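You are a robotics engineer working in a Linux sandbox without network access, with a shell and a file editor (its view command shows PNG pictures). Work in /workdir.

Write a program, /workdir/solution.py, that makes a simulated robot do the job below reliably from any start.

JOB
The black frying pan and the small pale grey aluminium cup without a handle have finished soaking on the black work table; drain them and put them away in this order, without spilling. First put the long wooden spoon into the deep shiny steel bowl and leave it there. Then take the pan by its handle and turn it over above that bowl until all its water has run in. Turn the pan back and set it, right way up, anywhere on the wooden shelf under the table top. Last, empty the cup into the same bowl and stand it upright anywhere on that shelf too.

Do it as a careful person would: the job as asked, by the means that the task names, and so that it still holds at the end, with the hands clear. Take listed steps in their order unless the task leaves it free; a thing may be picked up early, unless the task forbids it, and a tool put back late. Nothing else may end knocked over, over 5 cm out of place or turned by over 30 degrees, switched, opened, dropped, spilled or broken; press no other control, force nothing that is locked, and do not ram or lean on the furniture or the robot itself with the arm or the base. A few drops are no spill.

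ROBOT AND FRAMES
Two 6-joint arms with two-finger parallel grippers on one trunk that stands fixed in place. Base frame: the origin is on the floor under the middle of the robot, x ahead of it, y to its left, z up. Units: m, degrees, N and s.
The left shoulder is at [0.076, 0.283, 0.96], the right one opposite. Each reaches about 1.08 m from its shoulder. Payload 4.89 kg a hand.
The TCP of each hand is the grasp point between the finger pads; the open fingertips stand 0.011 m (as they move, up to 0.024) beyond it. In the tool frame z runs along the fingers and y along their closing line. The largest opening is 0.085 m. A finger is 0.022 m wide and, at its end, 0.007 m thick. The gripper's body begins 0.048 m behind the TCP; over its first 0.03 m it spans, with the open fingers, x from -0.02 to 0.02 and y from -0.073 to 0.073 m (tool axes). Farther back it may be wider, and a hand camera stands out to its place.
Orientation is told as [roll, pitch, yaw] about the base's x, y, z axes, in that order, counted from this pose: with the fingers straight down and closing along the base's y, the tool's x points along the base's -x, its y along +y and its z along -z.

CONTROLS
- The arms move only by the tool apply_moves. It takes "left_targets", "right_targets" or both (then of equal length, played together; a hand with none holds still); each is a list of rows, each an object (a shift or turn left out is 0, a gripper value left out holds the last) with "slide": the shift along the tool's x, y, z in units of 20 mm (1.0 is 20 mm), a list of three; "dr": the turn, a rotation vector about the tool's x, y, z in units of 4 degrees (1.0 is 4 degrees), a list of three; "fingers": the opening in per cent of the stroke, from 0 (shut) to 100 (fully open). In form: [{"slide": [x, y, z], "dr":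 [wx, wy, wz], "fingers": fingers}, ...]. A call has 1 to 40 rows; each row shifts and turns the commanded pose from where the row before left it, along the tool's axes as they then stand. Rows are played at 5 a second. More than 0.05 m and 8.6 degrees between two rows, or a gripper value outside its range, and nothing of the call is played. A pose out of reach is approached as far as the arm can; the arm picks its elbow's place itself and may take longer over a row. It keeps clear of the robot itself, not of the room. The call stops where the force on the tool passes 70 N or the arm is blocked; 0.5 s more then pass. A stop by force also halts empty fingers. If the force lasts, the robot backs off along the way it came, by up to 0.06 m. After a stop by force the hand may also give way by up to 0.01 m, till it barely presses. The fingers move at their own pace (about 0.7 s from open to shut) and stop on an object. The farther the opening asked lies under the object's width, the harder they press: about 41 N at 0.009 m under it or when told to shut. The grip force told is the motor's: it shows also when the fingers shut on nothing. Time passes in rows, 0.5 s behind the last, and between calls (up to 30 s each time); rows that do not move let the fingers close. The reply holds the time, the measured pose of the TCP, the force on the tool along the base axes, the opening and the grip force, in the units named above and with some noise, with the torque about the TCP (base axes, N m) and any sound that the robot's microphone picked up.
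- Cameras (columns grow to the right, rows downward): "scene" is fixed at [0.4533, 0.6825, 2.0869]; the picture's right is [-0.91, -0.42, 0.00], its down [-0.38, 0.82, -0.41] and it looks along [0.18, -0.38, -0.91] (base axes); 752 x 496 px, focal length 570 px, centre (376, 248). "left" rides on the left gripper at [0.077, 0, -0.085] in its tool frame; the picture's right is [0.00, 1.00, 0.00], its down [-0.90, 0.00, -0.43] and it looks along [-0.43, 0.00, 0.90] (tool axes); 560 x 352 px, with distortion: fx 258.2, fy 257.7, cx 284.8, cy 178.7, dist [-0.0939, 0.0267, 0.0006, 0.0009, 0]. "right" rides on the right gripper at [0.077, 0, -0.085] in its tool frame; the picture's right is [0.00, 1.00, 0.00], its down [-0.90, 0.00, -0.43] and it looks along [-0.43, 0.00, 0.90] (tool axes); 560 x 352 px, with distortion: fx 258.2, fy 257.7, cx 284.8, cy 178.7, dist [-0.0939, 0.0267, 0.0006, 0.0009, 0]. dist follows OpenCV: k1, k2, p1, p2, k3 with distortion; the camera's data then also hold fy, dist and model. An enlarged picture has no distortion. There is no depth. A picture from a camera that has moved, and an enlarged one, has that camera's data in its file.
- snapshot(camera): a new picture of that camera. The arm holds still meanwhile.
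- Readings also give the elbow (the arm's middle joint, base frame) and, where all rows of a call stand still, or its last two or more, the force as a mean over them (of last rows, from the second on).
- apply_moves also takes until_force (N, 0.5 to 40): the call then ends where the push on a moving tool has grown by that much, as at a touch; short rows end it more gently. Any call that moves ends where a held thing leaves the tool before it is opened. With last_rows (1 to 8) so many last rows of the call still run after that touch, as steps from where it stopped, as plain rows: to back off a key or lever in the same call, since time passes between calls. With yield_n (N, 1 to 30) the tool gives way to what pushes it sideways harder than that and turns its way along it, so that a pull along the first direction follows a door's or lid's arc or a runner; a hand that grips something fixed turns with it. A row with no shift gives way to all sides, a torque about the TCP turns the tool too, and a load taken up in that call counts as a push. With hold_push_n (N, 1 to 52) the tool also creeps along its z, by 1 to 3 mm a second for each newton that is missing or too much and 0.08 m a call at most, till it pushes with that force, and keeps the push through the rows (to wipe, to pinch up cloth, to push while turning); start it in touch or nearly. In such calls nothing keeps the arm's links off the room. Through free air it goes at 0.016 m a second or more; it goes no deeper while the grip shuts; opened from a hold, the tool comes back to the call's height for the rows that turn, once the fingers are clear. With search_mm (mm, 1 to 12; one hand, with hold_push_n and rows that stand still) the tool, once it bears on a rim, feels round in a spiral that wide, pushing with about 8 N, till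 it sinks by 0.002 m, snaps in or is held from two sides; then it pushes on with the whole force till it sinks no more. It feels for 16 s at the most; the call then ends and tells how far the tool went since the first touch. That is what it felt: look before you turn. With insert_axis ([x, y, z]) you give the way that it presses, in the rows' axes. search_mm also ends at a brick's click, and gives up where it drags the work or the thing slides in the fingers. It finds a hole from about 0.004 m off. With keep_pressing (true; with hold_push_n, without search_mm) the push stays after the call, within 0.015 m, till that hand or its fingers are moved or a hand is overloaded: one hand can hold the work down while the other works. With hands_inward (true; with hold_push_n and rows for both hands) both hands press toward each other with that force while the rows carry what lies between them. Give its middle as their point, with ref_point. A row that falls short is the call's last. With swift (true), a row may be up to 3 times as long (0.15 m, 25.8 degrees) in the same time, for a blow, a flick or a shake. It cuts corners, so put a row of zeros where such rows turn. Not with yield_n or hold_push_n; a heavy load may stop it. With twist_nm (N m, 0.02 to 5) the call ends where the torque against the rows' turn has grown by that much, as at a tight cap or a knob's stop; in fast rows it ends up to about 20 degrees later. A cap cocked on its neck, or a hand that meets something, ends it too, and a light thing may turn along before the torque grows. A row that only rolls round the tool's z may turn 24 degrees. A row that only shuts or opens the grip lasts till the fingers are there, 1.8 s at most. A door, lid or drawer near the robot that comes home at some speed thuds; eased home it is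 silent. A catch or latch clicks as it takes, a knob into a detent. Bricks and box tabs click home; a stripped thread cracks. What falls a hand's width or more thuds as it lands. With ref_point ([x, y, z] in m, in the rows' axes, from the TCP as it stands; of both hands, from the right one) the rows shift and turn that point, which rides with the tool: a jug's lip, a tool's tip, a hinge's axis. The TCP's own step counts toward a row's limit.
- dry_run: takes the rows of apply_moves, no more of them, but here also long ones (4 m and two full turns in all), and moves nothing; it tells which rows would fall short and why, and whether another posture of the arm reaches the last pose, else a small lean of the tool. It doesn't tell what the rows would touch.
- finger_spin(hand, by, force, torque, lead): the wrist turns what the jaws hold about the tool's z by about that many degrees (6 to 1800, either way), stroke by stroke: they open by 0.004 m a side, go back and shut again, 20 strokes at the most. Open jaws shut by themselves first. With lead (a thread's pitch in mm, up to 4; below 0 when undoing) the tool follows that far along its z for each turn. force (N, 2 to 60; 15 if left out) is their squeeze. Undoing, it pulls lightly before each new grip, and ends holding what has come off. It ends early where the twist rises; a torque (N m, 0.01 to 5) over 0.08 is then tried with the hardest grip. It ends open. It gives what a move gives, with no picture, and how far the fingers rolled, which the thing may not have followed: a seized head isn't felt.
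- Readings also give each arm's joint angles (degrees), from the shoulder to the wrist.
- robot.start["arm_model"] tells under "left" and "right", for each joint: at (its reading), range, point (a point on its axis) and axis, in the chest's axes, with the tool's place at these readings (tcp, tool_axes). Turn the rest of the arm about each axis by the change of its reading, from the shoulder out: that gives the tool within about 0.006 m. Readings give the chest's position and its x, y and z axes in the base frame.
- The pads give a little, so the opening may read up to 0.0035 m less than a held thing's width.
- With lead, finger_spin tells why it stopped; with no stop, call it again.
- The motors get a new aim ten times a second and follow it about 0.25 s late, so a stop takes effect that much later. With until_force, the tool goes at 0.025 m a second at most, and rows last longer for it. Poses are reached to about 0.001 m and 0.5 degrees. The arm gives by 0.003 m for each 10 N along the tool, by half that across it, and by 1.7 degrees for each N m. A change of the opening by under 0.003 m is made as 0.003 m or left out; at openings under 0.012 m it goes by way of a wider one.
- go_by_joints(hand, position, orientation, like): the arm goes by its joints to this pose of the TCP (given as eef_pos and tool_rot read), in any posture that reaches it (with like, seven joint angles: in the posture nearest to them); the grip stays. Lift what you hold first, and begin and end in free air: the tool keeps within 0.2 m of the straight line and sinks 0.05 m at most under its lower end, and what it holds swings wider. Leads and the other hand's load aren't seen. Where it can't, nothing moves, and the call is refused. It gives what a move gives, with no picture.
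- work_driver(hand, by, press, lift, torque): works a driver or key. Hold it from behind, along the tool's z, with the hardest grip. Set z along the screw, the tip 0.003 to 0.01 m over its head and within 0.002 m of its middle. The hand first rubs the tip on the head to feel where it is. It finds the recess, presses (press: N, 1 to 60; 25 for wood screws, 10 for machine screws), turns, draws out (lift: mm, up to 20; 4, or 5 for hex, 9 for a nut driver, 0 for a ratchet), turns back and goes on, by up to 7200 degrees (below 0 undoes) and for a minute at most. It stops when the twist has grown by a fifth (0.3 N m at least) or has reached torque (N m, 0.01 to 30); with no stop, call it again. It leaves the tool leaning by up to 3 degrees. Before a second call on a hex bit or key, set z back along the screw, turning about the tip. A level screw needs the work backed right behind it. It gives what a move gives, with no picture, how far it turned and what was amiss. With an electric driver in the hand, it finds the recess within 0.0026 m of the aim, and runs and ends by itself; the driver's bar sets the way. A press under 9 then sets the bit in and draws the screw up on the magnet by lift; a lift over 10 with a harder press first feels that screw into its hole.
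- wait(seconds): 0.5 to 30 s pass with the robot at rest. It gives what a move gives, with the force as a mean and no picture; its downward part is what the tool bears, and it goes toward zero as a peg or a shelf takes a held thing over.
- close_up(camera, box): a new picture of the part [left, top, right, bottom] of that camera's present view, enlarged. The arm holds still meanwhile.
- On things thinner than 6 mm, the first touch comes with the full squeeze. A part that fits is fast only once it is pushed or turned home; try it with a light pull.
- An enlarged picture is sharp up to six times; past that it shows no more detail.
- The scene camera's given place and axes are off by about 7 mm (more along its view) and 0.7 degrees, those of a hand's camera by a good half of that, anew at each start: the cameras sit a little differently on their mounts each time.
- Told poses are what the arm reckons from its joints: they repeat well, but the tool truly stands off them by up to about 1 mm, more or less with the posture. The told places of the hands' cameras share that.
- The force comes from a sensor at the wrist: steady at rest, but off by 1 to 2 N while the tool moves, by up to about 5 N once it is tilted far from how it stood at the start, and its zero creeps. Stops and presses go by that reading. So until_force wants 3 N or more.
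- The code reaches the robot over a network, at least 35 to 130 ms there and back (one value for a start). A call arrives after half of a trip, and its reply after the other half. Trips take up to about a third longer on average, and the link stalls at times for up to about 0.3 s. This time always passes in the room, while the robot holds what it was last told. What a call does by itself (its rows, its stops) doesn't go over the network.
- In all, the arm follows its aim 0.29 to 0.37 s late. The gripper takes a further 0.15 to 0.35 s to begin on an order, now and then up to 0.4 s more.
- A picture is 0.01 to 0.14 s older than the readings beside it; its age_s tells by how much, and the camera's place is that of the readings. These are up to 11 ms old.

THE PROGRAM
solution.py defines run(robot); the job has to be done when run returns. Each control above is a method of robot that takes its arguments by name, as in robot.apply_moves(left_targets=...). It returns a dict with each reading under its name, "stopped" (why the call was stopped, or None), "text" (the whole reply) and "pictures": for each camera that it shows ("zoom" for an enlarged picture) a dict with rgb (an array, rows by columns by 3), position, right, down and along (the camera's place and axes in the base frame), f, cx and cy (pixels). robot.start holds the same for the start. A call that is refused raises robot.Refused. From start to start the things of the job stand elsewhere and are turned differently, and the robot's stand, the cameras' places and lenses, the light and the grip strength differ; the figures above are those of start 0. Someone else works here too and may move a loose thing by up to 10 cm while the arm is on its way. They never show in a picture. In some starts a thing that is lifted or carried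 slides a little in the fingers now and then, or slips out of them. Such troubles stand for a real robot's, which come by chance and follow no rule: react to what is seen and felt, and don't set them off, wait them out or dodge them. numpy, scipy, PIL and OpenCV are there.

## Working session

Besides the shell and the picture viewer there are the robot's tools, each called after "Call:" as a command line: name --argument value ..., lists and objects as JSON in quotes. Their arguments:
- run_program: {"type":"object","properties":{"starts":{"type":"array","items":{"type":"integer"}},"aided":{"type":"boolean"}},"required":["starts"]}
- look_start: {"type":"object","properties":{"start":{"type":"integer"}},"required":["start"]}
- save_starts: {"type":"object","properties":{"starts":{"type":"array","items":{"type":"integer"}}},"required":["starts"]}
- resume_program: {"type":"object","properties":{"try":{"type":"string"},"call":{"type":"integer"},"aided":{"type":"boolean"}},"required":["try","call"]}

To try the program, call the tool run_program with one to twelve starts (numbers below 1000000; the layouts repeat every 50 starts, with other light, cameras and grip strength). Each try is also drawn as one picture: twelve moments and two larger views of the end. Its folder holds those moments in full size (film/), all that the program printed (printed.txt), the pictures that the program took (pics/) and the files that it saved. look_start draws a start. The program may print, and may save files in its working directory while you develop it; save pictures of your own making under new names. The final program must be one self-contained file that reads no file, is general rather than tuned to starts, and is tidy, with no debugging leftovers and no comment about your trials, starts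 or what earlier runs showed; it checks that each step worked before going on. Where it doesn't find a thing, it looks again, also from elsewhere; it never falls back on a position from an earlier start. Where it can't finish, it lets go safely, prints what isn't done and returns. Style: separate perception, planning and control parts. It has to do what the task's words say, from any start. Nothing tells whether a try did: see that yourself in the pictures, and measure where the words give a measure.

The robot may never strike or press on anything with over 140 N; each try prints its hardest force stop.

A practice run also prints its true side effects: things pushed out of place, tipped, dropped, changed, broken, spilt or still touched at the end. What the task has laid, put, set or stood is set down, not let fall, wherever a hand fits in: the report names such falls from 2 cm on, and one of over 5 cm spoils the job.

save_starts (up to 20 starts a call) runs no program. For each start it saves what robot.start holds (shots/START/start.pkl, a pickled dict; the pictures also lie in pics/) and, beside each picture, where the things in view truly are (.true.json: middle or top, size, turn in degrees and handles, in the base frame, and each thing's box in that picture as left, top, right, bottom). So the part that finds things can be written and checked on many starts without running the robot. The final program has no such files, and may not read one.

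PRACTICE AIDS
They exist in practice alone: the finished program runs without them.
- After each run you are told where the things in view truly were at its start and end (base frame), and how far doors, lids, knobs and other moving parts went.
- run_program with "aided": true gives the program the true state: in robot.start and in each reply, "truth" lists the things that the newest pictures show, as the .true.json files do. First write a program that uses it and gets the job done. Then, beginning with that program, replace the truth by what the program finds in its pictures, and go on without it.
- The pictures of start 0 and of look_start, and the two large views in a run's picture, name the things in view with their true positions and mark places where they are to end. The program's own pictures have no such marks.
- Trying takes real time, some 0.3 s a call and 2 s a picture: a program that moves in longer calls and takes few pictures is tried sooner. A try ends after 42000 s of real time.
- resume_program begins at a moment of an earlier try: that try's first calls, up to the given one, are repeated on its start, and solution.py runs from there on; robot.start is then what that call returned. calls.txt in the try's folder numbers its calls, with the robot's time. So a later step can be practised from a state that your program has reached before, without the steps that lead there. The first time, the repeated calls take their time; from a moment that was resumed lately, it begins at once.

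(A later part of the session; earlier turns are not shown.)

```bash
cd /workdir; cat src/c_model.py
```

```text
# ================================================================================================
# Planning: the arm and the room
# ================================================================================================
def dot(a, b):
    return (a * b).sum(-1)


def beads(start, end, radius, count):
    """Spheres (middle, radius) that fill a link."""
    return [(start + (end - start) * k, radius) for k in np.linspace(0, 1, count)]


def joined(links, *names):
    """The spheres of several links as (middles for each pose, radii)."""
    return np.concatenate([links[name][0] for name in names], 1), np.concatenate([links[name][1] for name in names])


def sphere_gap(a, b):
    squares = dot(a[0], a[0])[:, :, None] + dot(b[0], b[0])[:, None] - 2 * a[0] @ np.swapaxes(b[0], 1, 2)
    return (np.sqrt(np.abs(squares)) - a[1][:, None] - b[1]).min((1, 2))


class ArmModel:
    """Closed-form kinematics of an arm (elbow up) and its links as spheres. The right arm mirrors the left."""
    JOINTS = [0, 1, 3, 4, 5, 6]
    GRIPPER = np.array([(0, y * side, z, radius) for side in (1, -1) for y, z, radius
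                        in ((0.02, 0, 0.018), (0.028, -0.028, 0.018), (0.044, -0.058, 0.021), (0.042, -0.085, 0.02))]
                       + [(0.08, 0, -0.097, 0.027), (-0.042, 0, -0.102, 0.022)]
                       + [(0, 0, z, 0.04) for z in np.linspace(-0.105, -0.3, 6)])

    def __init__(self, start, side):
        model = start['arm_model'][LEFT]
        self.flipped = False
        self.mirror = np.diag([1.0, 1.0 if side == LEFT else -1.0, 1.0, 1.0])
        points = np.array(model['point'])[self.JOINTS]
        axes = np.array(model['axis'])[self.JOINTS]
        self.limits = np.array(model['range'])[self.JOINTS]
        self.base = points[0] + start['chest position']
        flat = points - np.outer((points - points[0]) @ axes[1], axes[1])
        self.upper, self.fore = np.linalg.norm(np.diff(flat[1:4], axis=0), axis=1)
        self.aside = (points[0] - points[4]) @ axes[1]
        self.wrist = (points[5] - points[4]) @ axes[4]
        self.hand = np.linalg.norm(points[4] + self.wrist * axes[4] - model['tcp'])

    def frames(self, joints):
        """The arm plane's normal, the elbow, the forearm's end in the wrist's plane, and the wrist's axis."""
        pan, lift, bend, pitch = np.radians(joints[:, :4]).T
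        ahead = np.c_[np.cos(pan), -np.sin(pan), 0 * pan]

        def leaning(angle):
            return ahead * np.sin(angle)[:, None] + Z * np.cos(angle)[:, None]
        normal = np.cross(Z, ahead)
        elbow = self.base + self.upper * leaning(lift)
        joint = elbow + self.fore * leaning(lift + bend) - self.aside * normal
        return normal, elbow, joint, leaning(lift + bend - pitch + np.pi / 2)

    def tool_poses(self, joints):
        normal, _, joint, axis = self.frames(joints)
        swing, roll = np.radians(joints[:, 4:5]), np.radians(joints[:, 5:6])
        along = -normal * np.cos(swing) - np.cross(axis, normal) * np.sin(swing)
        across = -axis * np.cos(roll) + np.cross(along, axis) * np.sin(roll)
        poses = shift(*(joint + self.wrist * axis + self.hand * along).T)
        poses[:, :3, :3] = np.stack([across, np.cross(along, across), along], -1)
        return self.mirror @ poses @ self.mirror

    def joints(self, poses):
        """Joint angles for an array of tool poses; a pose out of reach gets a straight elbow."""
        poses = self.mirror @ poses @ self.mirror
        along, across = poses[:, :3, 2], poses[:, :3, 0]
        reach = place(poses) - self.hand * along - self.base
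        azimuth = np.arctan2(reach[:, 1], reach[:, 0])
        azimuth += np.arcsin(np.minimum(self.aside / np.hypot(reach[:, 0], reach[:, 1]), 1))
        ahead = np.c_[np.cos(azimuth), np.sin(azimuth), 0 * azimuth]
        normal = np.cross(Z, ahead)
        swing = np.arccos(np.clip(-dot(along, normal), -0.999999, 0.999999)) * (-1 if self.flipped else 1)
        axis = np.cross(along, normal) / np.sin(swing)[:, None]
        out, up = dot(reach - self.wrist * axis, ahead), reach[:, 2] - self.wrist * axis[:, 2]
        cosine = (out ** 2 + up ** 2 - self.upper ** 2 - self.fore ** 2) / (2 * self.upper * self.fore)
        bend = np.arccos(np.clip(cosine, -1, 1))
        lift = np.arctan2(out, up) - np.arctan2(self.fore * np.sin(bend), self.upper + self.fore * np.cos(bend))
        pitch = lift + bend + np.pi / 2 - np.arctan2(dot(axis, ahead), axis[:, 2])
        roll = np.arctan2(dot(np.cross(axis, across), along), -dot(axis, across))
        joints = np.degrees(np.c_[-azimuth, lift, bend, pitch, swing, roll])
        middle = self.limits.mean(1)
        joints[0] = (joints[0] - middle + 180) % 360 - 180 + middle
        return np.degrees(np.unwrap(np.radians(joints), axis=0))

    def links(self, joints, poses):
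        normal, elbow, joint, axis = (vectors @ self.mirror[:3, :3] for vectors in self.frames(joints))
        fore_end, centre = joint + self.aside * normal, joint + self.wrist * axis
        base = np.broadcast_to(self.base @ self.mirror[:3, :3], elbow.shape)
        links = {
            'base': beads(base, base - 0.14 * Z, 0.07, 3),
            'upper': beads(base - 0.138 * normal, elbow - 0.138 * normal, 0.055, 7)
            + beads(elbow - 0.16 * normal, elbow + 0.01 * normal, 0.06, 4),
            'fore': beads(elbow, fore_end, 0.042, 9),
            'wrist': beads(fore_end + 0.02 * normal, joint, 0.042, 4) + beads(joint - 0.02 * axis, centre, 0.042, 3),
        }
        links = {name: (np.stack([s[0] for s in spheres], 1), np.array([s[1] for s in spheres]))
                 for name, spheres in links.items()}
        return {**links, 'hand': (carry_points(poses, self.GRIPPER[:, :3]), self.GRIPPER[:, 3])}


def box(low, high):
    """Obstacles are functions that give the distance of points from them."""
    def distance(points):
        out = np.maximum(np.array(low) - points, points - np.array(high))
        return np.linalg.norm(np.maximum(out, 0), axis=-1) + np.minimum(out.max(-1), 0)
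    return distance


def drum(rim, radius):
    """An upright cylinder that ends at the given middle of its rim."""
    def distance(points):
        out = np.stack([np.linalg.norm(points[..., :2] - rim[:2], axis=-1) - radius,
                        np.maximum(points[..., 2] - rim[2], rim[2] - 0.1 - points[..., 2])], -1)
        return np.linalg.norm(np.maximum(out, 0), axis=-1) + np.minimum(out.max(-1), 0)
    return distance


def rod(start, end, radius):
    def distance(points):
        part = np.clip((points - start) @ (end - start) / np.sum((end - start) ** 2), 0, 1)
        return np.linalg.norm(points - start - part[..., None] * (end - start), axis=-1) - radius
    return distance


def outline(vessel):
    """Points on the outside of a vessel, in its frame."""
    middle = (vessel.radius + vessel.foot_radius) / 2
    points = [ring(vessel.radius), ring(middle + 0.005, -vessel.height / 2), ring(vessel.foot_radius, -vessel.height),
              ring(vessel.foot_radius / 2, -vessel.height, 8)]
    if vessel is PAN:
        points.append([handle_point(reach) for reach in np.linspace(0.17, HANDLE_END, 5)])
    return np.vstack(points)


def handle_point(reach):
    """Point on the handle's axis at this distance from the pan's middle, in the pan's frame."""
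    return np.array([reach, 0, 0.003 + (reach - 0.185) * np.tan(np.radians(HANDLE_SLOPE))])


class Room:
    """What is known to stand about, and how much room a motion of the arms leaves."""
    METRES_PER_DEGREE = 0.002

    def __init__(self, arms, hands):
        self.arms, self.hands = arms, hands
        self.obstacles = {'stand': box([-0.14, -0.52, 0.0], [0.15, 0.52, 0.8])}

    def add_table(self, edge):
        """Only the front strip counts as free: low things stand behind it, and tall ones farther back."""
        self.obstacles['table'] = box([edge, -2, TABLE_TOP - TABLE_THICKNESS], [2, 2, TABLE_TOP])
        self.obstacles['low things'] = box([edge + 0.28, -2, TABLE_TOP], [2, 2, TABLE_TOP + 0.09])
        self.obstacles['tall things'] = box([edge + 0.49, -2, TABLE_TOP], [2, 2, TABLE_TOP + 0.45])

    def add_shelf(self, shelf):
        self.obstacles['shelf'] = box([shelf.front, -2, 0], [2, 2, SHELF_TOP])
        self.obstacles['right leg'] = box([shelf.front - 0.04, -2, 0], [2, shelf.right, TABLE_TOP - 0.08])
        self.obstacles['left leg'] = box([shelf.front - 0.04, shelf.left, 0], [2, 2, TABLE_TOP - 0.08])
        for number, (low, high) in enumerate(shelf.taken):
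            self.obstacles[f'shelf thing {number}'] = box([*low, SHELF_TOP], [*high, SHELF_TOP + 0.15])

    def add_vessel(self, vessel, pose):
        body = drum(place(pose), vessel.radius)
        handle = rod(*carry_points(pose, np.array([handle_point(PAN.radius), handle_point(HANDLE_END)])), 0.015)
        self.obstacles[vessel.name] = (lambda p: np.minimum(body(p), handle(p))) if vessel is PAN else body

    def add_spoon(self, pose):
        self.obstacles['spoon'] = rod(place(pose), place(pose @ shift(SPOON_LENGTH)), SPOON_RADIUS)

    def margins(self, moves, load=None, ignore=(), load_ignores=()):
        """Room left by joints, links and load at each step. Moves are tool poses by side; other arms stand still."""
        obstacles = {name: distance for name, distance in self.obstacles.items() if name not in ignore}
        result, links = {}, {}
        for side, arm in self.arms.items():
            poses = moves.get(side, self.hands[side][None])
            joints = arm.joints(poses)
            links[side] = own = arm.links(joints, poses)
            if side not in moves:
                continue
            to_limit = np.minimum(joints - arm.limits[:, 0], arm.limits[:, 1] - joints).min(1)
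            to_singular = np.minimum(90 - np.abs(np.abs(joints[:, 4]) - 90), joints[:, 2]) - 10
            result[side, 'joints'] = np.minimum(to_limit, to_singular) * self.METRES_PER_DEGREE
            result[side, 'itself'] = np.minimum(sphere_gap(own['hand'], own['fore']), sphere_gap(
                joined(own, 'wrist', 'hand'), joined(own, 'base', 'upper')))
            points, radii = joined(own, 'upper', 'fore', 'wrist', 'hand')
            for name, distance in obstacles.items():
                result[side, name] = (distance(points) - radii).min(1)
        result[LEFT, RIGHT] = sphere_gap(*(joined(own, *own) for own in links.values()))
        if load is not None:
            for name in obstacles.keys() - set(load_ignores):
                result['load', name] = obstacles[name](load).min(1)
            for side, own in links.items():
                parts = joined(own, 'base', 'upper', 'fore', *(() if side in moves else ('wrist', 'hand')))
                result['load', side] = sphere_gap((load[:, ::2], np.zeros(load[:, ::2].shape[1])), parts)
        return result

    def margin(self, moves, load=None, ignore=(), load_ignores=()):
        return least(self.margins(moves, load, ignore, load_ignores))
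```

```bash
cd /workdir; cat src/d_plan.py
```

```text
# ================================================================================================
# Planning: grips and motions. A grip is the tool's pose in the frame of the thing it holds.
# ================================================================================================
AMPLE = 0.04
# How far the corners of a path may shift and turn, relative to each other.
LEVEL, ANY_WAY = np.array([1, 1, 1, 200, 0, 0]), np.array([1, 1, 1, 200, 100, 100])
SPOON_BALANCE, SPOON_LEAN, OVER_SPOON = 0.135, 54.0, 0.13
# By tilt: how high the lip must be over the bowl's rim for the vessel and the hands to clear it,
# and after how many seconds each tilt is reached, so that the water runs in a thin, even stream.
LIP_OVER_BOWL = {PAN: PchipInterpolator((0, 20, 40, 90, 140), (0.068, 0.046, 0.028, 0.028, 0.04)),
                 CUP: PchipInterpolator((0, 45, 60, 90, 140), (0.1, 0.07, 0.062, 0.048, 0.048))}
TILT_TIMES = {PAN: ((0, 10, 20, 26, 36, 60, 140), (0, 1.8, 5, 6.6, 8.4, 11, 17)),
              CUP: ((0, 20, 50, 75, 140), (0, 1.4, 4.4, 6.6, 10))}


def least(margins):
    return min(room.min() for room in margins.values())


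def best(what, options, margin, cost=lambda option: 0.0, needed=0.008, ample=AMPLE):
    """The option that leaves most room, up to an ample margin, at least cost."""
    chosen, score = None, -np.inf
    for option in sorted(options, key=cost):
        if ample - cost(option) <= score:
            break
        room = margin(option)
        if room >= needed and min(room, ample) - cost(option) > score:
            chosen, score = option, min(room, ample) - cost(option)
    if chosen is None:
        raise Trouble(f'there is no room to {what}')
    return chosen


def eased(what, sketches, freedom, margins):
    """The corners of a way that leaves room: the most promising sketch, with its inner corners shifted as needed."""
    def lack(corners):
        return np.maximum(AMPLE - np.concatenate(list(margins(corners).values())), 0)

    def shifted(values, corners):
        return corners + np.pad(values.reshape(len(corners) - 2, -1) * freedom, ((1, 1), (0, 0)))
    sketches = sorted((np.array(corners, float) for corners in sketches), key=lambda corners: np.sum(lack(corners) ** 2))
    ends = margins(sketches[0])
    enough = min(0.025, min(min(room[0], room[-1]) for room in ends.values()) - 0.003)
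    results = []
    for corners in sketches[:3]:
        if least(margins(corners)) < enough + 0.002:
            values = least_squares(lambda values: np.r_[lack(shifted(values, corners)) ** 1.5, 0.004 * values],
                                   np.zeros(corners[1:-1].size), x_scale=0.05, max_nfev=20, ftol=0.01).x
            corners = shifted(values, corners)
        results.append((least(margins(corners)), corners))
        if results[-1][0] >= enough:
            return corners
    return best(what, results, lambda result: result[0])[1]


def spoon_grip(flip, slant):
    """From above at its point of balance, so that it has no urge to swing."""
    return shift(SPOON_BALANCE) @ turn(Y, slant) @ turn(Z, flip) @ FINGERS_DOWN @ shift(z=-0.006)


def pan_pinch(lean):
    """From above on the handle. It can't bear the pan, but slides and turns it on the table."""
    return shift(*handle_point(0.18)) @ turn(Y, -lean) @ turn(Z, 180) @ FINGERS_DOWN


def handle_grip(reach, slant, roll):
    handle = shift(*handle_point(reach)) @ turn(Y, -HANDLE_SLOPE)
    return handle @ turn(X, roll) @ turn(Z, slant) @ turn(Y, -90) @ turn(Z, -90) @ shift(z=-0.005)


# The left jaws shut from above and below near the pan, the right ones from both sides at the handle's end.
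PAN_GRIPS = {LEFT: handle_grip(0.175, -70, 0), RIGHT: handle_grip(0.297, 25, 90)}
# From the side, camera on top, low down where the cup is narrow enough for the jaws.
CUP_GRIP = shift(z=0.035 - CUP.height) @ turn(Y, -75) @ turn(Z, 180) @ FINGERS_DOWN @ shift(z=-0.005)


def looking(target, distance, way, dip, roll=180.0):
    """Tool pose whose camera has the target in the part of its picture that the fingers leave free."""
    camera = shift(*target) @ turn(Z, way - 90) @ turn(X, -90 - dip) @ shift(z=-distance) @ turn(Z, roll) @ turn(X, -9)
    return camera @ inverse(CAMERA)


def spoon_in_bowl(bowl, angle):
    """The spoon with its tip just over the bowl's bottom and its shaft just over the rim."""
    return shift(*place(bowl)) @ turn(Z, angle) @ shift(-0.022, 0, 0.012 - BOWL.height) @ turn(Y, -SPOON_LEAN)


@dataclass(frozen=True)
class Pour:
    """A vessel's turn about its lip, which stays low over the bowl's middle."""
    vessel: Vessel
    lip: float       # the way from the lip to the vessel's middle, counted from its heading
    first: float     # its heading while level
    last: float      # its heading from a tilt of 120 degrees on
    tilt: float      # the farthest tilt

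    def poses(self, bowl, tilts):
        tilts = np.asarray(tilts, float)
        way = np.interp(tilts, (0, 120), (self.first, self.last)) + self.lip
        lip = shift(*place(bowl)) @ turn(Z, way) @ shift(0.005, 0, LIP_OVER_BOWL[self.vessel](tilts))
        return lip @ turn(Y, -tilts) @ shift(self.vessel.radius) @ turn(Z, -self.lip)

    def tilts(self, rate):
        """The tilts at this many steps a second, with a gentle start and end."""
        angles, times = TILT_TIMES[self.vessel]
        tilts = PchipInterpolator(times, angles)(np.arange(0, np.interp(self.tilt, angles, times), 1 / rate))
        return gaussian_filter1d(np.r_[[0.0] * 3, tilts, [self.tilt] * 5], 1.5, mode='nearest')


class Planner:
    """Chooses among ways to do each step by the room that they leave."""

    def __init__(self, start, hands):
        self.arms = {side: ArmModel(start, side) for side in (LEFT, RIGHT)}
        self.room = Room(self.arms, hands)
        self.hands, self.edge, self.shelf = hands, None, None

    @contextmanager
    def wrist_flipped(self):
        """Plan for the left arm's other posture, in which its camera stays on top of a level hand."""
        before, self.arms[LEFT].flipped = self.arms[LEFT].flipped, True
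        try:
            yield
        finally:
            self.arms[LEFT].flipped = before

    def carrying_margins(self, vessel, grips, poses, ignore=(), load_ignores=()):
        return self.room.margins({side: poses @ grip for side, grip in grips.items()},
                                 carry_points(poses, outline(vessel)), (vessel.name, *ignore), load_ignores)

    def transit(self, side, goal, load=None, ignore=()):
        """Motion through free air in which the joints turn evenly: over the things, or round the table's edge."""
        arm, start = self.arms[side], self.hands[side]

        def margins(corners):
            poses = arm.tool_poses(sampled(curve(corners), 30))
            return self.room.margins({side: poses}, None if load is None else carry_points(poses, load), ignore)
        ways = [[moved(start, rise * Z), moved(goal, rise * Z)] for rise in (0.0, 0.1, 0.2)]
        if min(place(start)[2], place(goal)[2]) < TABLE_TOP:
            ways += [[moved(pose, [self.edge - 0.12 - place(pose)[0], aside, 0.05]) for pose in (start, goal)]
                     for aside in (0.0, 0.2, -0.2)]
        sketches = [[arm.joints(pose[None])[0] for pose in (start, *way, goal)] for way in ways]
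        line = curve(eased(f'move the {side} arm', sketches, 150.0, margins))
        return {side: lambda fractions: arm.tool_poses(line(fractions))}

    def viewpoints(self, side, target, distance, dips=(75, 55)):
        """Poses to look at a place from, the nearest first and each from another side."""
        arm = self.arms[side]
        now, rated = arm.joints(self.hands[side][None]), []
        for way, dip, roll in product(range(-90, 91, 30), dips, range(0, 360, 45)):
            pose = looking(target, distance, way, dip, roll)[None]
            if self.room.margin({side: pose}) > 0.025:
                rated.append((np.linalg.norm(arm.joints(pose) - now) + 2 * abs(dip - dips[0]), way, pose[0]))
        while rated:
            _, way, pose = min(rated, key=lambda entry: entry[0])
            rated = [entry for entry in rated if abs(entry[1] - way) > 45]
            yield pose

    def lookout(self, bowl):
        """Pose from which the right hand watches the bowl, out of the left arm's way."""
        def pose(option):
            return looking(place(bowl) - 0.05 * Y, *option)
        return pose(best('watch the bowl', product((0.58, 0.68), (75, 60), (44, 36), (180, 135, 225)),
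                         lambda option: self.room.margin({RIGHT: pose(option)[None]}),
                         lambda option: 0.02 * option[0] - 1e-4 * (option[1] + option[2] - abs(option[3] - 180) / 9)))

    def route(self, what, vessel, grips, sketches, freedom, load_ignores):
        """Path of a carried vessel."""
        return rounded(eased(what, sketches, freedom, lambda corners: self.carrying_margins(
            vessel, grips, sampled(rounded(corners), 6 * len(corners)), (), load_ignores)))

    def pour_margin(self, pour, grips, bowl):
        poses = pour.poses(bowl, np.linspace(0, pour.tilt, 12))
        if pour.vessel is PAN:
            poses = np.concatenate([[moved(poses[0], OVER_SPOON * Z)], poses])
        return least(self.carrying_margins(pour.vessel, grips, poses, ('pan',), ('bowl',)))

    def pan_pour(self, grips, bowl):
        """The lip lies between the pan's nose and its side; the nearer the nose, the less the grips bear."""
        options = [Pour(PAN, *values) for values in product((46, 53, 60), (232, 240, 248), (280, 290, 300), (132, 120, 105))]
        with self.wrist_flipped():
            return best('turn the pan over', options, lambda pour: self.pour_margin(pour, grips, bowl),
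                        lambda pour: pour.lip * 6e-4 - pour.tilt * 4e-4 + (pour.last - pour.first) * 5e-5, 0.012, 0.02)

    def spoon_place(self, spoon, bowl, cup):
        """Grip for the spoon and the way it leans in the bowl: out of the pan's way and not over the cup."""
        pour, free = self.pan_pour(PAN_GRIPS, bowl), {}
        for angle in np.arange(-30.0, 151, 15):
            self.room.add_spoon(spoon_in_bowl(bowl, angle) @ turn(Y, 10))
            with self.wrist_flipped():
                free[angle] = min(self.pour_margin(pour, PAN_GRIPS, bowl),
                                  0.01 + self.room.obstacles['spoon'](place(cup) + 0.1 * Z) / 4)
        del self.room.obstacles['spoon']

        def margin(option):
            ends = np.array([spoon, spoon_in_bowl(bowl, option[2])]) @ spoon_grip(*option[:2])
            return min(self.room.margin({LEFT: ends}, ignore=('pan', 'bowl')), free[option[2]])
        flip, slant, angle = best('lean the spoon in the bowl', product((0, 180), (25,), free), margin,
                                  lambda option: abs(option[2] - 45) * 1e-4 - option[0] * 1e-5)
        return spoon_grip(flip, slant), angle

    def lifting_margin(self, pan):
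        """Room for both hands to come at the handle of a pan that stands here."""
        moves = {side: pan @ grip @ shift(z=np.array([-0.07, 0])) for side, grip in PAN_GRIPS.items()}
        with self.wrist_flipped():
            return self.room.margin(moves, ignore=('pan',))

    def pan_slide(self, pan, bowl):
        """Grip and path to slide the pan clear of the bowl and turn its handle out over the table's edge."""
        start = corner(pan, -70)
        x, clear = self.edge + PAN.foot_radius - 0.01, place(bowl)[1] + BOWL.radius

        def at(y, angle):
            return np.array([x, y, start[2], angle, 0, 0])

        def goal_margin(goal):
            pose = rounded([goal, goal])([0])[0]
            lifted = shift(z=np.array([0, 0.06, 0.12, 0.18])) @ pose
            return min(self.lifting_margin(pose), least(self.carrying_margins(PAN, {}, lifted, ('table',))) - 0.03)
        goals = [at(clear + PAN.radius + gap, angle) for gap in np.arange(0.05, 0.35, 0.04) for angle in range(-145, -114, 5)]
        turning = max(start[1], clear + HANDLE_END + 0.04) if start[3] > -110 else start[1]
        goal = best('turn the pan', goals, goal_margin, lambda goal: abs(goal[1] - turning) * 0.03)
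        way = turning - start[1]
        corners = [start, at(start[1] + 0.1 * way, start[3]), at(start[1] + 0.5 * way, start[3] - 12),
                   at(turning, min(start[3] - 45, -45)), at(turning, -110), goal] if start[3] > -90 else [start, goal]
        path = rounded(corners)
        lean = best('slide the pan', (11, 20, 30, 0),
                    lambda lean: least(self.carrying_margins(PAN, {LEFT: pan_pinch(lean)}, sampled(path, 20),
                                                             ('low things',), ('table', 'tall things'))),
                    lambda lean: abs(lean - 11) * 1e-3)
        return pan_pinch(lean), corners

    def pan_to_bowl(self, grips, start, goal):
        """Level path from just over the table to a place high over the goal, passing above the spoon."""
        start, goal = corner(start, 240), corner(goal, 240)
        up = np.r_[start[:2], goal[2], start[3:]]
        return self.route('carry the pan to the bowl', PAN, grips, [[start, (start + 3 * up) / 4, (up + goal) / 2, goal]],
                          LEVEL, ('table',))

    def shelf_spot(self, vessel, grips, headings):
        """Where the vessel is to stand on the shelf, as a corner."""
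        def margin(spot):
            poses = sampled(rounded([spot, spot + [0, 0, 0.04, 0, 0, 0], spot + [-0.1, 0, 0.05, 0, 0, 0]]), 3)
            leaving = {side: poses[:1] @ grip @ shift(z=-0.07) for side, grip in grips.items()}
            return min(least(self.carrying_margins(vessel, grips, poses, (), ('shelf',))),
                       self.room.margin(leaving, ignore=(vessel.name,)))
        x = self.shelf.front + vessel.foot_radius + (0.025 if vessel is PAN else 0.045)
        spots = [np.array([x, y, SHELF_TOP + vessel.height, angle, 0, 0]) for angle in headings
                 for y in np.arange(self.shelf.right + vessel.radius, self.shelf.left - vessel.radius, 0.025)]
        return best(f'stand the {vessel.name} on the shelf', spots, margin, lambda spot: 0.003 * spot[1], 0.004)

    def shelf_route(self, vessel, grips, start, spot, gates, freedom):
        """Path from over the bowl through one of the gates before the table's edge to just over the spot on the shelf."""
        start, goal = corner(start, spot[3]), spot + [0, 0, 0.03, 0, 0, 0]
        heights = (start[2], TABLE_TOP + 0.03, TABLE_TOP - 0.14)
        sketches = [[start, *(np.insert(gate, 2, z) for z in heights), goal + [-0.2, 0, 0.15, 0, 0, 0],
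                     goal + [-0.08, 0, 0.03, 0, 0, 0], goal] for gate in gates]
        return self.route(f'bring the {vessel.name} to the shelf', vessel, grips, sketches, freedom, ())

    def pan_to_shelf(self, grips, start):
        spot = self.shelf_spot(PAN, grips, np.arange(200.0, 236, 5))
        gates = [(self.edge - 0.19, y, angle, -10, -10) for y, angle in ((0.15, 230), (0.3, 245), (0.4, 260), (0.5, 275))]
        return self.shelf_route(PAN, grips, start, spot, gates, ANY_WAY)

    def cup_to_shelf(self, grips, start):
        spot = self.shelf_spot(CUP, grips, np.arange(-45.0, 46, 15))
        gates = [(self.edge - 0.11, y, angle, 0, 0) for y, angle in product((-0.1, 0.1, 0.3, 0.6, 0.8), (-60, -20, 20, 60))]
        return self.shelf_route(CUP, grips, start, spot, gates, LEVEL)

    def cup_approach(self, cup):
        """The cup's pose, with the heading from which the hand comes at it."""
        def margin(angle):
            grasp = shift(*place(cup)) @ turn(Z, angle) @ CUP_GRIP
            poses = np.array([grasp @ shift(z=-0.09), grasp, moved(grasp, 0.06 * Z), moved(grasp, 0.12 * Z)])
            return self.room.margin({LEFT: poses}, ignore=('cup', 'table'))
        with self.wrist_flipped():
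            angle = best('reach the cup', np.arange(-80.0, 81, 10), margin, lambda angle: abs(angle) * 5e-5)
        return shift(*place(cup)) @ turn(Z, angle)

    def cup_pour(self, grips, start, bowl):
        pours = [Pour(CUP, lip, angle, angle, 125) for lip in (-90, 90) for angle in np.arange(-60.0, 61, 15)]
        return best('empty the cup', pours, lambda pour: self.pour_margin(pour, grips, bowl),
                    lambda pour: abs(pour.first - heading(start)) * 5e-5
                    + 0.05 * difference(start, pour.poses(bowl, [0])[0])[0], 0.005, 0.02)

    def cup_to_bowl(self, grips, start, goal):
        start, goal = corner(start), corner(goal)
        up = np.r_[start[:2], goal[2] + 0.01, start[3:]]
        sketches = [[start, up, (up + goal) / 2 - [back, 0, 0, 0, 0, 0], goal] for back in (0.0, 0.12)]
        return self.route('carry the cup to the bowl', CUP, grips, sketches, LEVEL, ('table',))
```

```bash
cd /workdir; cat src/e_control.py; cat dev/base.py
```

```text
# ================================================================================================
# Control
# ================================================================================================
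@dataclass(frozen=True)
class Pace:
    """Top speed (m/s), top rate of turn (degrees/s) and the time taken to reach them."""
    speed: float
    turning: float
    ramp: float


BRISK = Pace(0.22, 38, 0.5)
CAREFUL = Pace(0.07, 20, 0.6)
CARRYING = Pace(0.2, 30, 0.9)
STEADY = Pace(0.08, 12, 2.0)
SLIDING = Pace(0.04, 12, 1.6)
CREEPING = Pace(0.012, 4, 1.2)
ROWS_PER_SECOND, ROWS_PER_CALL, STROKE = 5, 40, 0.085


def timed(motion, pace):
    """Cut a motion into runs of poses, one for each call, that start and end gently."""
    fractions = np.linspace(0, 1, 200)
    sizes = [np.linalg.norm(part, axis=1) / top for path in motion.values()
             for part, top in zip(steps(path(fractions)), (pace.speed, pace.turning))]
    clock = np.r_[0, np.cumsum(np.max(sizes, axis=0) + 1e-6)]
    calls = int(np.ceil(clock[-1] / (ROWS_PER_CALL / ROWS_PER_SECOND - pace.ramp)))
    share = clock[-1] / calls
    ramp = min(pace.ramp, np.sqrt(share * pace.ramp))
    count = min(ROWS_PER_CALL, int(np.ceil((max(share, ramp) + ramp) * ROWS_PER_SECOND)))
    time = (np.arange(count) + 0.5) / ROWS_PER_SECOND
    progress = np.cumsum(np.sin(np.pi / 2 * np.minimum(1, np.minimum(time, time[::-1]) / ramp)) ** 2)
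    runs = [np.interp((call + progress / progress[-1]) * share, clock, fractions) for call in range(calls)]
    return [{side: path(run) for side, path in motion.items()} for run in runs]


class Control:
    """Both arms with their grippers and cameras. Aims are the poses that the hands were last told."""

    def __init__(self, robot):
        self.robot, self.reading = robot, robot.start
        self.aims = {side: self.pose(side) for side in (LEFT, RIGHT)}
        self.loaded = set()

    def read(self, side, name):
        return np.array(self.reading[f'{side}_{name}'])

    def pose(self, side):
        pose = shift(*self.read(side, 'eef_pos'))
        pose[:3, :3] = Rotation.from_euler('xyz', self.read(side, 'tool_rot'), degrees=True).as_matrix()
        return pose @ FINGERS_DOWN

    def play(self, moves, opening=None, **options):
        """One row for each pose; tells whether all were played. A loaded arm sags, so its rows start from its aim."""
        targets = {}
        for side, poses in moves.items():
            start = self.aims[side] if side in self.loaded else self.pose(side)
            rows = [{'slide': (a / 0.02).tolist(), 'dr': (b / 4).tolist()}
                    for a, b in zip(*steps(np.concatenate([[start], poses])))]
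            if opening is not None:
                rows[0]['fingers'] = 100 * opening / STROKE
            targets[f'{side}_targets'] = rows
        self.reading = self.robot.apply_moves(**targets, **options)
        for side, poses in moves.items():
            self.aims[side] = self.pose(side) if self.reading['stopped'] else poses[-1]
        return not self.reading['stopped']

    def play_all(self, moves, opening=None):
        for first in range(0, max(map(len, moves.values())), ROWS_PER_CALL):
            if not self.play({side: poses[first:first + ROWS_PER_CALL] for side, poses in moves.items()}, opening):
                raise Trouble(self.reading['stopped'])
        for side in moves:
            distance, angle = difference(self.aims[side], self.pose(side))
            if distance > 0.025 or angle > 7:
                self.aims[side] = self.pose(side)
                raise Trouble(f'the {side} arm fell short of its goal')

    def follow(self, motion, pace, opening=None):
        for moves in timed(motion, pace):
            self.play_all(moves, opening)

    def go(self, goals, pace, opening=None):
        self.follow({side: straight(self.aims[side], goal) for side, goal in goals.items()}, pace, opening)

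    def go_by_joints(self, side, goal, joints):
        angles = Rotation.from_matrix((goal @ FINGERS_DOWN)[:3, :3]).as_euler('xyz', degrees=True)
        self.reading = self.robot.go_by_joints(hand=side, position=place(goal).tolist(),
                                               orientation=angles.tolist(), like=np.insert(joints, 2, 0).tolist())
        self.aims[side] = self.pose(side)
        if self.reading['stopped']:
            raise Trouble(self.reading['stopped'])

    def flipped(self, side):
        return bool(self.read(side, 'joint angles')[5] < 0)

    def lower_to_touch(self, sides, depth, force):
        """Sink until the push has grown by this force; tells whether it did."""
        drops = shift(z=-np.linspace(0, depth, int(np.ceil(depth / 0.003)) + 1)[1:])
        return not self.play({side: drops @ self.aims[side] for side in sides}, until_force=force)

    def set_opening(self, sides, opening):
        self.reading = self.robot.apply_moves(**{f'{side}_targets': [{'fingers': 100 * opening / STROKE}] for side in sides})

    def grip(self, sides, opening=0.0):
        self.set_opening(sides, opening)
        self.loaded |= set(sides)

    def release(self, sides, opening):
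        self.set_opening(sides, opening)
        self.loaded -= set(sides)

    def holds(self, side, least_width, most_width):
        return least_width < self.read(side, 'opening') < most_width and self.read(side, 'grasp_force') > 5

    def weight(self, sides):
        """The downward force on these tools."""
        return -sum(self.read(side, 'wrist_force')[2] for side in sides)

    def wait(self, seconds):
        self.reading = self.robot.wait(seconds=seconds)

    def view(self, camera):
        return View(self.robot.snapshot(camera=camera)['pictures'][camera])



import os, time, pickle, sys, json
from types import SimpleNamespace as NS
np.set_printoptions(suppress=True, precision=3, linewidth=200)
class Woke(BaseException): pass
def r1(v): return np.round(v,1).tolist()
class Watch:
    """Dev wrapper: logs calls, keeps the truth of each picture, and can abort when the water wakes."""
    def __init__(s, robot, guard=True):
        s.r=robot; s.start=dict(robot.start); s.Refused=robot.Refused; s.t=robot.start['t']; s.guard=guard; s.n=0; s.truth={}; s.verbose=False; s.awake=False; s.note(robot.start); s.t0=time.time()
        if 'arm_model' not in s.start: s.start['arm_model']=pickle.load(open('/workdir/shots/0/start.pkl','rb'))['arm_model']
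    def note(s,rep):
        for t in rep.get('truth',[]): s.truth[t['name'].split()[-1]]=t
    def __getattr__(s,name):
        def call(**kw):
            t0=time.time(); rep=getattr(s.r,name)(**kw); real=time.time()-t0; s.n+=1; s.note(rep)
            if 'pictures' in rep and rep['pictures'] and 'truth' in rep:
                open('truth.jsonl','a').write(json.dumps({'n':s.n,'cam':list(rep['pictures']),'truth':rep['truth']})+'\n')
            if 't' in rep and name not in('snapshot','close_up'):
                sim=rep['t']-s.t; s.t=rep['t']; s.last=rep
                slow=real>25+9*sim
                if s.verbose or rep.get('stopped') or (slow and not s.awake):
                    print(f'  #{s.n} {name[:5]} t={s.t:.1f} real={real:.0f}/{sim:.1f}',*[f"| {d[0]} F{r1(rep[d+'_wrist_force'])} T{np.round(rep[d+'_wrist_torque'],2).tolist()} o{rep[d+'_opening']*1000:.1f}" for d in (s.verbose or ('left',))],rep.get('stopped') or '',flush=True)
                s.awake=slow
                if slow and s.guard: raise Woke()
            return rep
        return call
def start_number(): return int(os.getcwd().split('start')[-1].split('_')[0])
def true_pose(t):
    n=t['name'].split()[-1]; c=np.array(t['centre'])
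    if n=='pan':
        h=np.array(t['handles'][0]); a=np.degrees(np.arctan2(h[1]-c[1],h[0]-c[0])); return shift(c[0],c[1],t['foot_top_z'][0]+0.048)@turn(Z,a)@shift(-0.088)
    if n=='spoon':
        h=np.array(t['handles'][0]); a=np.degrees(np.arctan2(h[1]-c[1],h[0]-c[0])); d=h-c
        return shift(*c)@turn(Z,a)@turn(Y,-np.degrees(np.arctan2(d[2]+0.001,np.hypot(*d[:2]))))@shift(-0.1495,0,0.001)
    return shift(c[0],c[1],t['foot_top_z'][1])
def brief(t): return f"{t['name'].split()[-1]} c{t['centre']} yaw{t['yaw']} tilt{t['tilt']} z{t['foot_top_z']} h{t.get('handles')}"
```

```bash
cd /workdir; cat dev/x6.py; cat dev/x7.py; cat dev/offl.py; cat cam.py
```

```text
class View:
    def __init__(s,p): s.p=p
CAMERA=shift(0.077,0,-0.085); CAMERA[:3,:3]=np.array([[0,1,0],[-np.cos(0.4456),0,-np.sin(0.4456)],[-np.sin(0.4456),0,np.cos(0.4456)]]).T
def looking(eye,target,up=Z):
    a=np.array(target,float)-eye; a/=np.linalg.norm(a); r=np.cross(a,up); r/=np.linalg.norm(r); p=shift(*eye); p[:3,:3]=np.array([r,np.cross(a,r),a]).T; return p@inverse(CAMERA)
SCALE={150:1.5,200:0.7}
BOTH=(LEFT,RIGHT)
def run(robot):
    try: main(Watch(robot))
    except Woke: print('WOKE')
    except Trouble as e: print('TROUBLE',e)
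def main(w):
    C=Control(w); P=Planner(w.start,C.aims); room=P.room; H=C.aims
    C.go({RIGHT:shift(0.35,-0.3,1.3)@FINGERS_DOWN},BRISK)
    C.follow(P.transit(LEFT,shift(0.62,0.3,1.35)@turn(Y,8)@FINGERS_DOWN),BRISK); C.view(LEFT)
    pan,bowl,cup,spoon=(true_pose(w.truth[n]) for n in('pan','bowl','cup','spoon')); off=round(place(pan)[1]-0.5,1)
    P.edge=0.57; P.shelf=NS(front=0.72,right=0.11+off,left=1.08+off,taken=[((0.85,0.68+off),(1.15,1.05+off))]); room.add_table(0.57); room.add_shelf(P.shelf)
    for v,p in((PAN,pan),(BOWL,bowl),(CUP,cup)): room.add_vessel(v,p)
    C.follow(P.transit(RIGHT,looking(place(bowl)+[-0.12,-0.42,0.3],place(bowl)+[0,0,0.1],-Z)),BRISK); C.view(RIGHT)
    G,lean=P.spoon_place(spoon,bowl,cup); g=spoon@G; print(lean)
    C.follow(P.transit(LEFT,g@shift(z=-0.08),ignore=('low things',)),BRISK,0.045); C.view(LEFT); C.go({LEFT:g},CAREFUL); C.grip([LEFT]); print('spoon',C.read(LEFT,'opening'),C.read(LEFT,'grasp_force')); C.view(LEFT)
    C.go({LEFT:moved(g,0.17*Z)},CARRYING); C.view(LEFT)
    goal=spoon_in_bowl(bowl,lean)@G; load=carry_points(inverse(G),np.outer(np.linspace(0,0.3,8),X))
    C.follow(P.transit(LEFT,moved(goal,0.14*Z),load),CARRYING); C.view(LEFT); C.view(RIGHT)
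    print('in hand',corner(inverse(C.pose(LEFT)@inverse(G))@true_pose(w.truth['spoon'])))
    C.go({LEFT:goal},CAREFUL); print('touch',C.lower_to_touch([LEFT],0.012,3)); C.view(RIGHT); print(brief(w.truth['spoon'])); C.release([LEFT],0.04); C.go({LEFT:H[LEFT]@shift(z=-0.08)},CAREFUL); C.view(LEFT); C.view(RIGHT); print(brief(w.truth['spoon']))
    room.add_spoon(true_pose(w.truth['spoon']))
    for k in range(3):
        pan=true_pose(w.truth['pan']); room.add_vessel(PAN,pan); m=P.lifting_margin(pan); print('pan',corner(pan),m)
        if m>0.008: break
        G,cs=P.pan_slide(pan,bowl); g=pan@G
        C.follow(P.transit(LEFT,g@shift(z=-0.08),ignore=('low things',)),BRISK,0.05); C.view(LEFT); C.go({LEFT:g},CAREFUL); C.grip([LEFT]); print('pinched',C.read(LEFT,'opening'),C.read(LEFT,'grasp_force'),cs[-1])
        C.follow(holding(rounded(cs),{LEFT:G}),SLIDING); C.release([LEFT],0.05); C.go({LEFT:H[LEFT]@shift(z=-0.12)},CAREFUL); C.view(LEFT)
    C.go({LEFT:moved(H[LEFT],0.12*Z)},BRISK); C.view(LEFT)
    gs={s:pan@g for s,g in PAN_GRIPS.items()}
    P.arms[LEFT].flipped=True; high=moved(gs[LEFT]@shift(z=-0.05),0.2*Z); q=P.arms[LEFT].joints(high[None])[0]; print('flip',q,C.read(LEFT,'joint angles'),room.margin({LEFT:high[None]}))
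    C.go_by_joints(LEFT,high,q); print(C.read(LEFT,'joint angles')); C.view(LEFT)
    C.follow(P.transit(LEFT,gs[LEFT]@shift(z=-0.07)),BRISK,0.045); C.follow(P.transit(RIGHT,gs[RIGHT]@shift(z=-0.07)),BRISK,0.045); C.view(LEFT); C.view(RIGHT)
    print('ready at call',w.n)
    w.verbose=BOTH; w.guard=False
    C.go(gs,CAREFUL); C.set_opening(BOTH,0.034); C.grip([RIGHT]); C.grip([LEFT]); C.view(LEFT); C.view(RIGHT)
    GS={s:inverse(pan)@H[s] for s in BOTH}
    now=lambda:H[LEFT]@inverse(GS[LEFT]); ref=None
    def rel(tag):
        nonlocal ref
        C.view(RIGHT); t=w.truth['pan']; pts=carry_points(inverse(now()),np.array([t['centre'],t['handles'][0]]))
        if ref is None: ref=pts; print(tag,pts.ravel())
        print(tag,((pts-ref)*1000).round(0).ravel(),t['tilt'],t['foot_top_z'],'err',*[np.array(difference(H[s],C.pose(s))) for s in BOTH],flush=True)
    def carry(path,pace): C.follow(holding(path,GS),pace)
    rel('gripped'); carry(straight(now(),moved(now(),0.025*Z)),CREEPING); rel('25')
    pour=P.pan_pour(GS,bowl); print(pour.lip,pour.first,pour.last,pour.tilt); s=pour.poses(bowl,[0])[0]
    carry(P.pan_to_bowl(GS,now(),moved(s,OVER_SPOON*Z)),STEADY); rel('high'); C.view(LEFT); w.snapshot(camera='scene'); carry(straight(now(),s),STEADY); rel('bowl'); print('pour at call',w.n)
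    poses=pour.poses(bowl,pour.tilts(5*SCALE.get(start_number(),1)))
    for i in range(0,len(poses),40):
        C.play_all({d:poses[i:i+40]@GS[d] for d in BOTH}); rel(f'row{i+40}'); w.snapshot(camera='scene')
    C.wait(1); C.view(LEFT)
    carry(lambda f:pour.poses(bowl,pour.tilt*(1-f)),CARRYING); rel('back'); w.snapshot(camera='scene')
    carry(straight(now(),moved(now(),0.04*Z)),CAREFUL)
    carry(P.pan_to_shelf(GS,now()),CARRYING); rel('shelf'); C.view(LEFT)
    carry(straight(now(),moved(now(),-0.018*Z)),CAREFUL); print('touch',C.lower_to_touch(BOTH,0.025,5)); rel('down')
    C.release(BOTH,0.045); C.go({d:H[d]@shift(z=-0.07) for d in BOTH},CAREFUL); C.view(LEFT); C.view(RIGHT); print(brief(w.truth['pan']),brief(w.truth['spoon'])); print('done at',w.n,time.time()-w.t0)
class View:
    def __init__(s,p): s.p=p
BOTH=(LEFT,RIGHT)
def run(robot):
    try: main(Watch(robot))
    except Woke: print('WOKE')
    except Trouble as e: print('TROUBLE',e)
def main(w):
    C=Control(w); P=Planner(w.start,C.aims); room=P.room; H=C.aims; tags=[]
    def see(side,tag):
        C.view(side); open('tags.txt','a').write(f"{tag} {side} {C.read(side,'opening')} {json.dumps(C.pose(side).tolist())}\n")
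    C.go({s:shift(0.62,y,1.35)@turn(Y,8)@FINGERS_DOWN for s,y in((LEFT,0.5),(RIGHT,0.0))},BRISK); see(LEFT,'over'); see(RIGHT,'over')
    pan,bowl,cup,spoon=(true_pose(w.truth[n]) for n in('pan','bowl','cup','spoon')); off=round(place(pan)[1]-0.5,1)
    P.edge=0.57; P.shelf=NS(front=0.72,right=0.11+off,left=1.08+off,taken=[((0.85,0.68+off),(1.15,1.05+off))]); room.add_table(0.57); room.add_shelf(P.shelf)
    for v,p in((PAN,pan),(BOWL,bowl),(CUP,cup)): room.add_vessel(v,p)
    C.follow(P.transit(RIGHT,P.lookout(bowl)),BRISK); see(RIGHT,'watch')
    C.follow(P.transit(LEFT,shift(0.43,0.6+off,0.92)@turn(Y,-20)@FINGERS_DOWN),BRISK); see(LEFT,'shelf'); C.set_opening([LEFT],0.03); see(LEFT,'shut')
    C.follow(P.transit(LEFT,next(P.viewpoints(LEFT,place(pan@shift(0.05)),0.36))),BRISK,0.085); see(LEFT,'pan')
    g=pan@pan_pinch(11); C.follow(P.transit(LEFT,g@shift(z=-0.15),ignore=('low things',)),BRISK,0.06); see(LEFT,'pinch')
    g=spoon@spoon_grip(180,25); C.follow(P.transit(LEFT,g@shift(z=-0.14),ignore=('low things',)),BRISK,0.05); see(LEFT,'spoon')
    cup=P.cup_approach(cup); g=cup@CUP_GRIP
    C.follow(P.transit(LEFT,shift(0.5,0.45,1.3)@FINGERS_DOWN),BRISK,0.085)
    P.arms[LEFT].flipped=True; high=shift(0.55,0.35,1.25)@turn(Z,-15)@CUP_GRIP; q=P.arms[LEFT].joints(high[None])[0]
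    C.go_by_joints(LEFT,high,q); print(q,C.read(LEFT,'joint angles'))
    C.follow(P.transit(LEFT,moved(g@shift(z=-0.11),0.06*Z)),BRISK); see(LEFT,'cupfar'); see(RIGHT,'watch2')
    C.go({LEFT:g@shift(z=-0.07)},CAREFUL); see(LEFT,'cupnear')
    w.verbose=(LEFT,)
    C.go({LEFT:g},CAREFUL); C.grip([LEFT]); see(LEFT,'cupgrip'); print(brief(w.truth['cup']),C.read(LEFT,'grasp_force'))
    C.go({LEFT:moved(g,0.03*Z)},STEADY); see(LEFT,'cuplift'); print(brief(w.truth['cup']))
    C.go({LEFT:moved(g,0.004*Z)},STEADY); C.lower_to_touch([LEFT],0.009,3); C.release([LEFT],0.085); w.verbose=False; C.go({LEFT:g@shift(z=-0.07)},CAREFUL); see(LEFT,'cupback'); print(brief(w.truth['cup']))
import pickle,time,json,glob,sys,itertools
for f in ('a_head','c_model','d_plan'): exec(open(f'/workdir/src/{f}.py').read())
from types import SimpleNamespace as NS
np.set_printoptions(suppress=True,precision=3,linewidth=220)
def layout(k):
    T={}
    for f in glob.glob(f'/workdir/shots/{k}/pics/*.true.json'):
        for t in json.load(open(f))['things']: T[t['name'].split()[-1]]=t
    return T
st=pickle.load(open('/workdir/shots/0/start.pkl','rb'))
def mkshelf(off): return NS(front=0.72,right=0.11+off,left=1.08+off,taken=[((0.85,0.68+off),(1.15,1.05+off))])
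def setup(k):
    T=layout(k); off=round(T['pan']['centre'][1]-0.5,1) if 'pan' in T else round(T['spoon']['centre'][1]-0.5,1)
    hands={LEFT:shift(0.6,0.33+off,1.33)@FINGERS_DOWN,RIGHT:shift(0.4,-0.4,1.3)@FINGERS_DOWN}
    P=Planner(st,hands); P.edge=0.57; P.shelf=mkshelf(off); P.room.add_table(0.57); P.room.add_shelf(P.shelf)
    pan=shift(0.73,0.5+off,0.976); bowl=shift(*T['bowl']['centre'][:2],1.029); cup=shift(*T['cup']['centre'][:2],1.008)
    spoon=shift(0.731,0.35+off,0.985)@turn(Z,90)
    for v,p in((PAN,pan),(BOWL,bowl),(CUP,cup)): P.room.add_vessel(v,p)
    return P,off,pan,bowl,cup,spoon
def worst(m): k=min(m,key=lambda k:m[k].min()); return f'{m[k].min():.3f}{"/".join(k)}@{m[k].argmin()}'
_best=best; _eased=eased; LOG=[]
def best(what,options,margin,cost=lambda o:0.0,needed=0.008,ample=AMPLE):
    options=list(options); t=time.time()
    if isinstance(options[0],tuple) and isinstance(options[0][-1],np.ndarray):
        global LAST; LAST=max(options,key=margin)[1]; return _best(what,options,margin,cost,needed,ample)
    try: o=_best(what,options,margin,cost,needed,ample)
    except Trouble:
        o=max(options,key=margin); spy(lambda:margin(o),f'FAIL {what} {o}'); raise
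    spy(lambda:margin(o),f'{what} {o} {time.time()-t:.1f}s'); return o
def eased(what,sk,freedom,margins):
    t=time.time()
    try: c=_eased(what,sk,freedom,margins)
    except Trouble: spy(lambda:least(margins(LAST)),f'FAIL {what}'); raise
    spy(lambda:least(margins(c)),f'{what} {time.time()-t:.1f}s'+(f' {c[1:-1].round(2).tolist()}' if 'c' in sys.argv[1] else '')); return c
def spy(f,text):
    seen=[]; orig=Room.margins
    def m(s,*a,**k): r=orig(s,*a,**k); seen.append(r); return r
    Room.margins=m; v=f(); Room.margins=orig
    w=min(seen,key=lambda m:min(x.min() for x in m.values()))
    LOG.append(f'{text} -> {v:.3f} {worst(w)}'.replace('np.float64','').replace("Vessel(name=",'').replace('radius','r'))
import json,cv2,numpy as np
class Cam:
        d=json.load(open(path.replace('.png','.json'))); s.d=d; s.img=cv2.imread(path)
        s.p=np.array(d['position']); s.R=np.array([d['right'],d['down'],d['along']])
        s.K=np.array([[d['f'],0,d['cx']],[0,d.get('fy',d['f']),d['cy']],[0,0,1]]); s.dist=np.array(d.get('dist',[0]*5),float)
    def proj(s,P):
        P=np.asarray(P,float); c=(P-s.p)@s.R.T; x=c[...,0]/c[...,2]; y=c[...,1]/c[...,2]
        k1,k2,p1,p2,k3=s.dist; r2=x*x+y*y; g=1+k1*r2+k2*r2**2+k3*r2**3
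        xd=x*g+2*p1*x*y+p2*(r2+2*x*x); yd=y*g+p1*(r2+2*y*y)+2*p2*x*y
        uv=np.stack([xd*s.K[0,0]+s.K[0,2],yd*s.K[1,1]+s.K[1,2]],-1); uv[c[...,2]<=0]=-1e4
        return uv
    def ray(s,u,v):
        n=cv2.undistortPoints(np.array([[[u,v]]],float),s.K,s.dist)[0,0]; return s.R.T@np.array([n[0],n[1],1])
    def hit(s,u,v,ax,val):
        r=s.ray(u,v); return s.p+r*(val-s.p[ax])/r[ax]
    def plane(s,ax,val,a,b,res,grid=0.02):
        # a: horizontal range, b: vertical range (top to bottom); remaining axes in order given by ax
        A=np.arange(a[0],a[1],res*np.sign(a[1]-a[0])); B=np.arange(b[0],b[1],res*np.sign(b[1]-b[0]))
        AA,BB=np.meshgrid(A,B); C=np.full_like(AA,val)
        P=np.stack({2:[BB,AA,C],0:[C,AA,BB],1:[AA,C,BB]}[ax],-1)
        uv=s.proj(P).astype(np.float32); im=cv2.remap(s.img,uv[...,0],uv[...,1],cv2.INTER_CUBIC)
        if grid:
            im=(255*(im/255.)**0.7).astype(np.uint8); o=im.copy()
            for g in np.arange(np.ceil(min(a)/grid),max(a)/grid)*grid:
                i=int(round(abs(g-a[0])/res)); cv2.line(o,(i,0),(i,len(B)),(0,255,0),1); cv2.putText(im,f'{g:.2f}',(i+1,10),0,0.33,(0,255,255),1)
            for g in np.arange(np.ceil(min(b)/grid),max(b)/grid)*grid:
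                i=int(round(abs(g-b[0])/res)); cv2.line(o,(0,i),(len(A),i),(0,255,0),1); cv2.putText(im,f'{g:.2f}',(0,i-1),0,0.33,(0,255,255),1)
            im=cv2.addWeighted(im,0.8,o,0.2,0)
        return im
def tile(ims,out):
    w=sum(i.shape[1] for i in ims[0]); rows=[]
    W=max(sum(i.shape[1] for i in r) for r in ims)
    for r in ims:
        h=max(i.shape[0] for i in r); c=np.zeros((h,W,3),np.uint8); x=0
        for i in r: c[:i.shape[0],x:x+i.shape[1]]=i; x+=i.shape[1]
        rows.append(c)
    cv2.imwrite(out,np.vstack(rows),[1,90])
```

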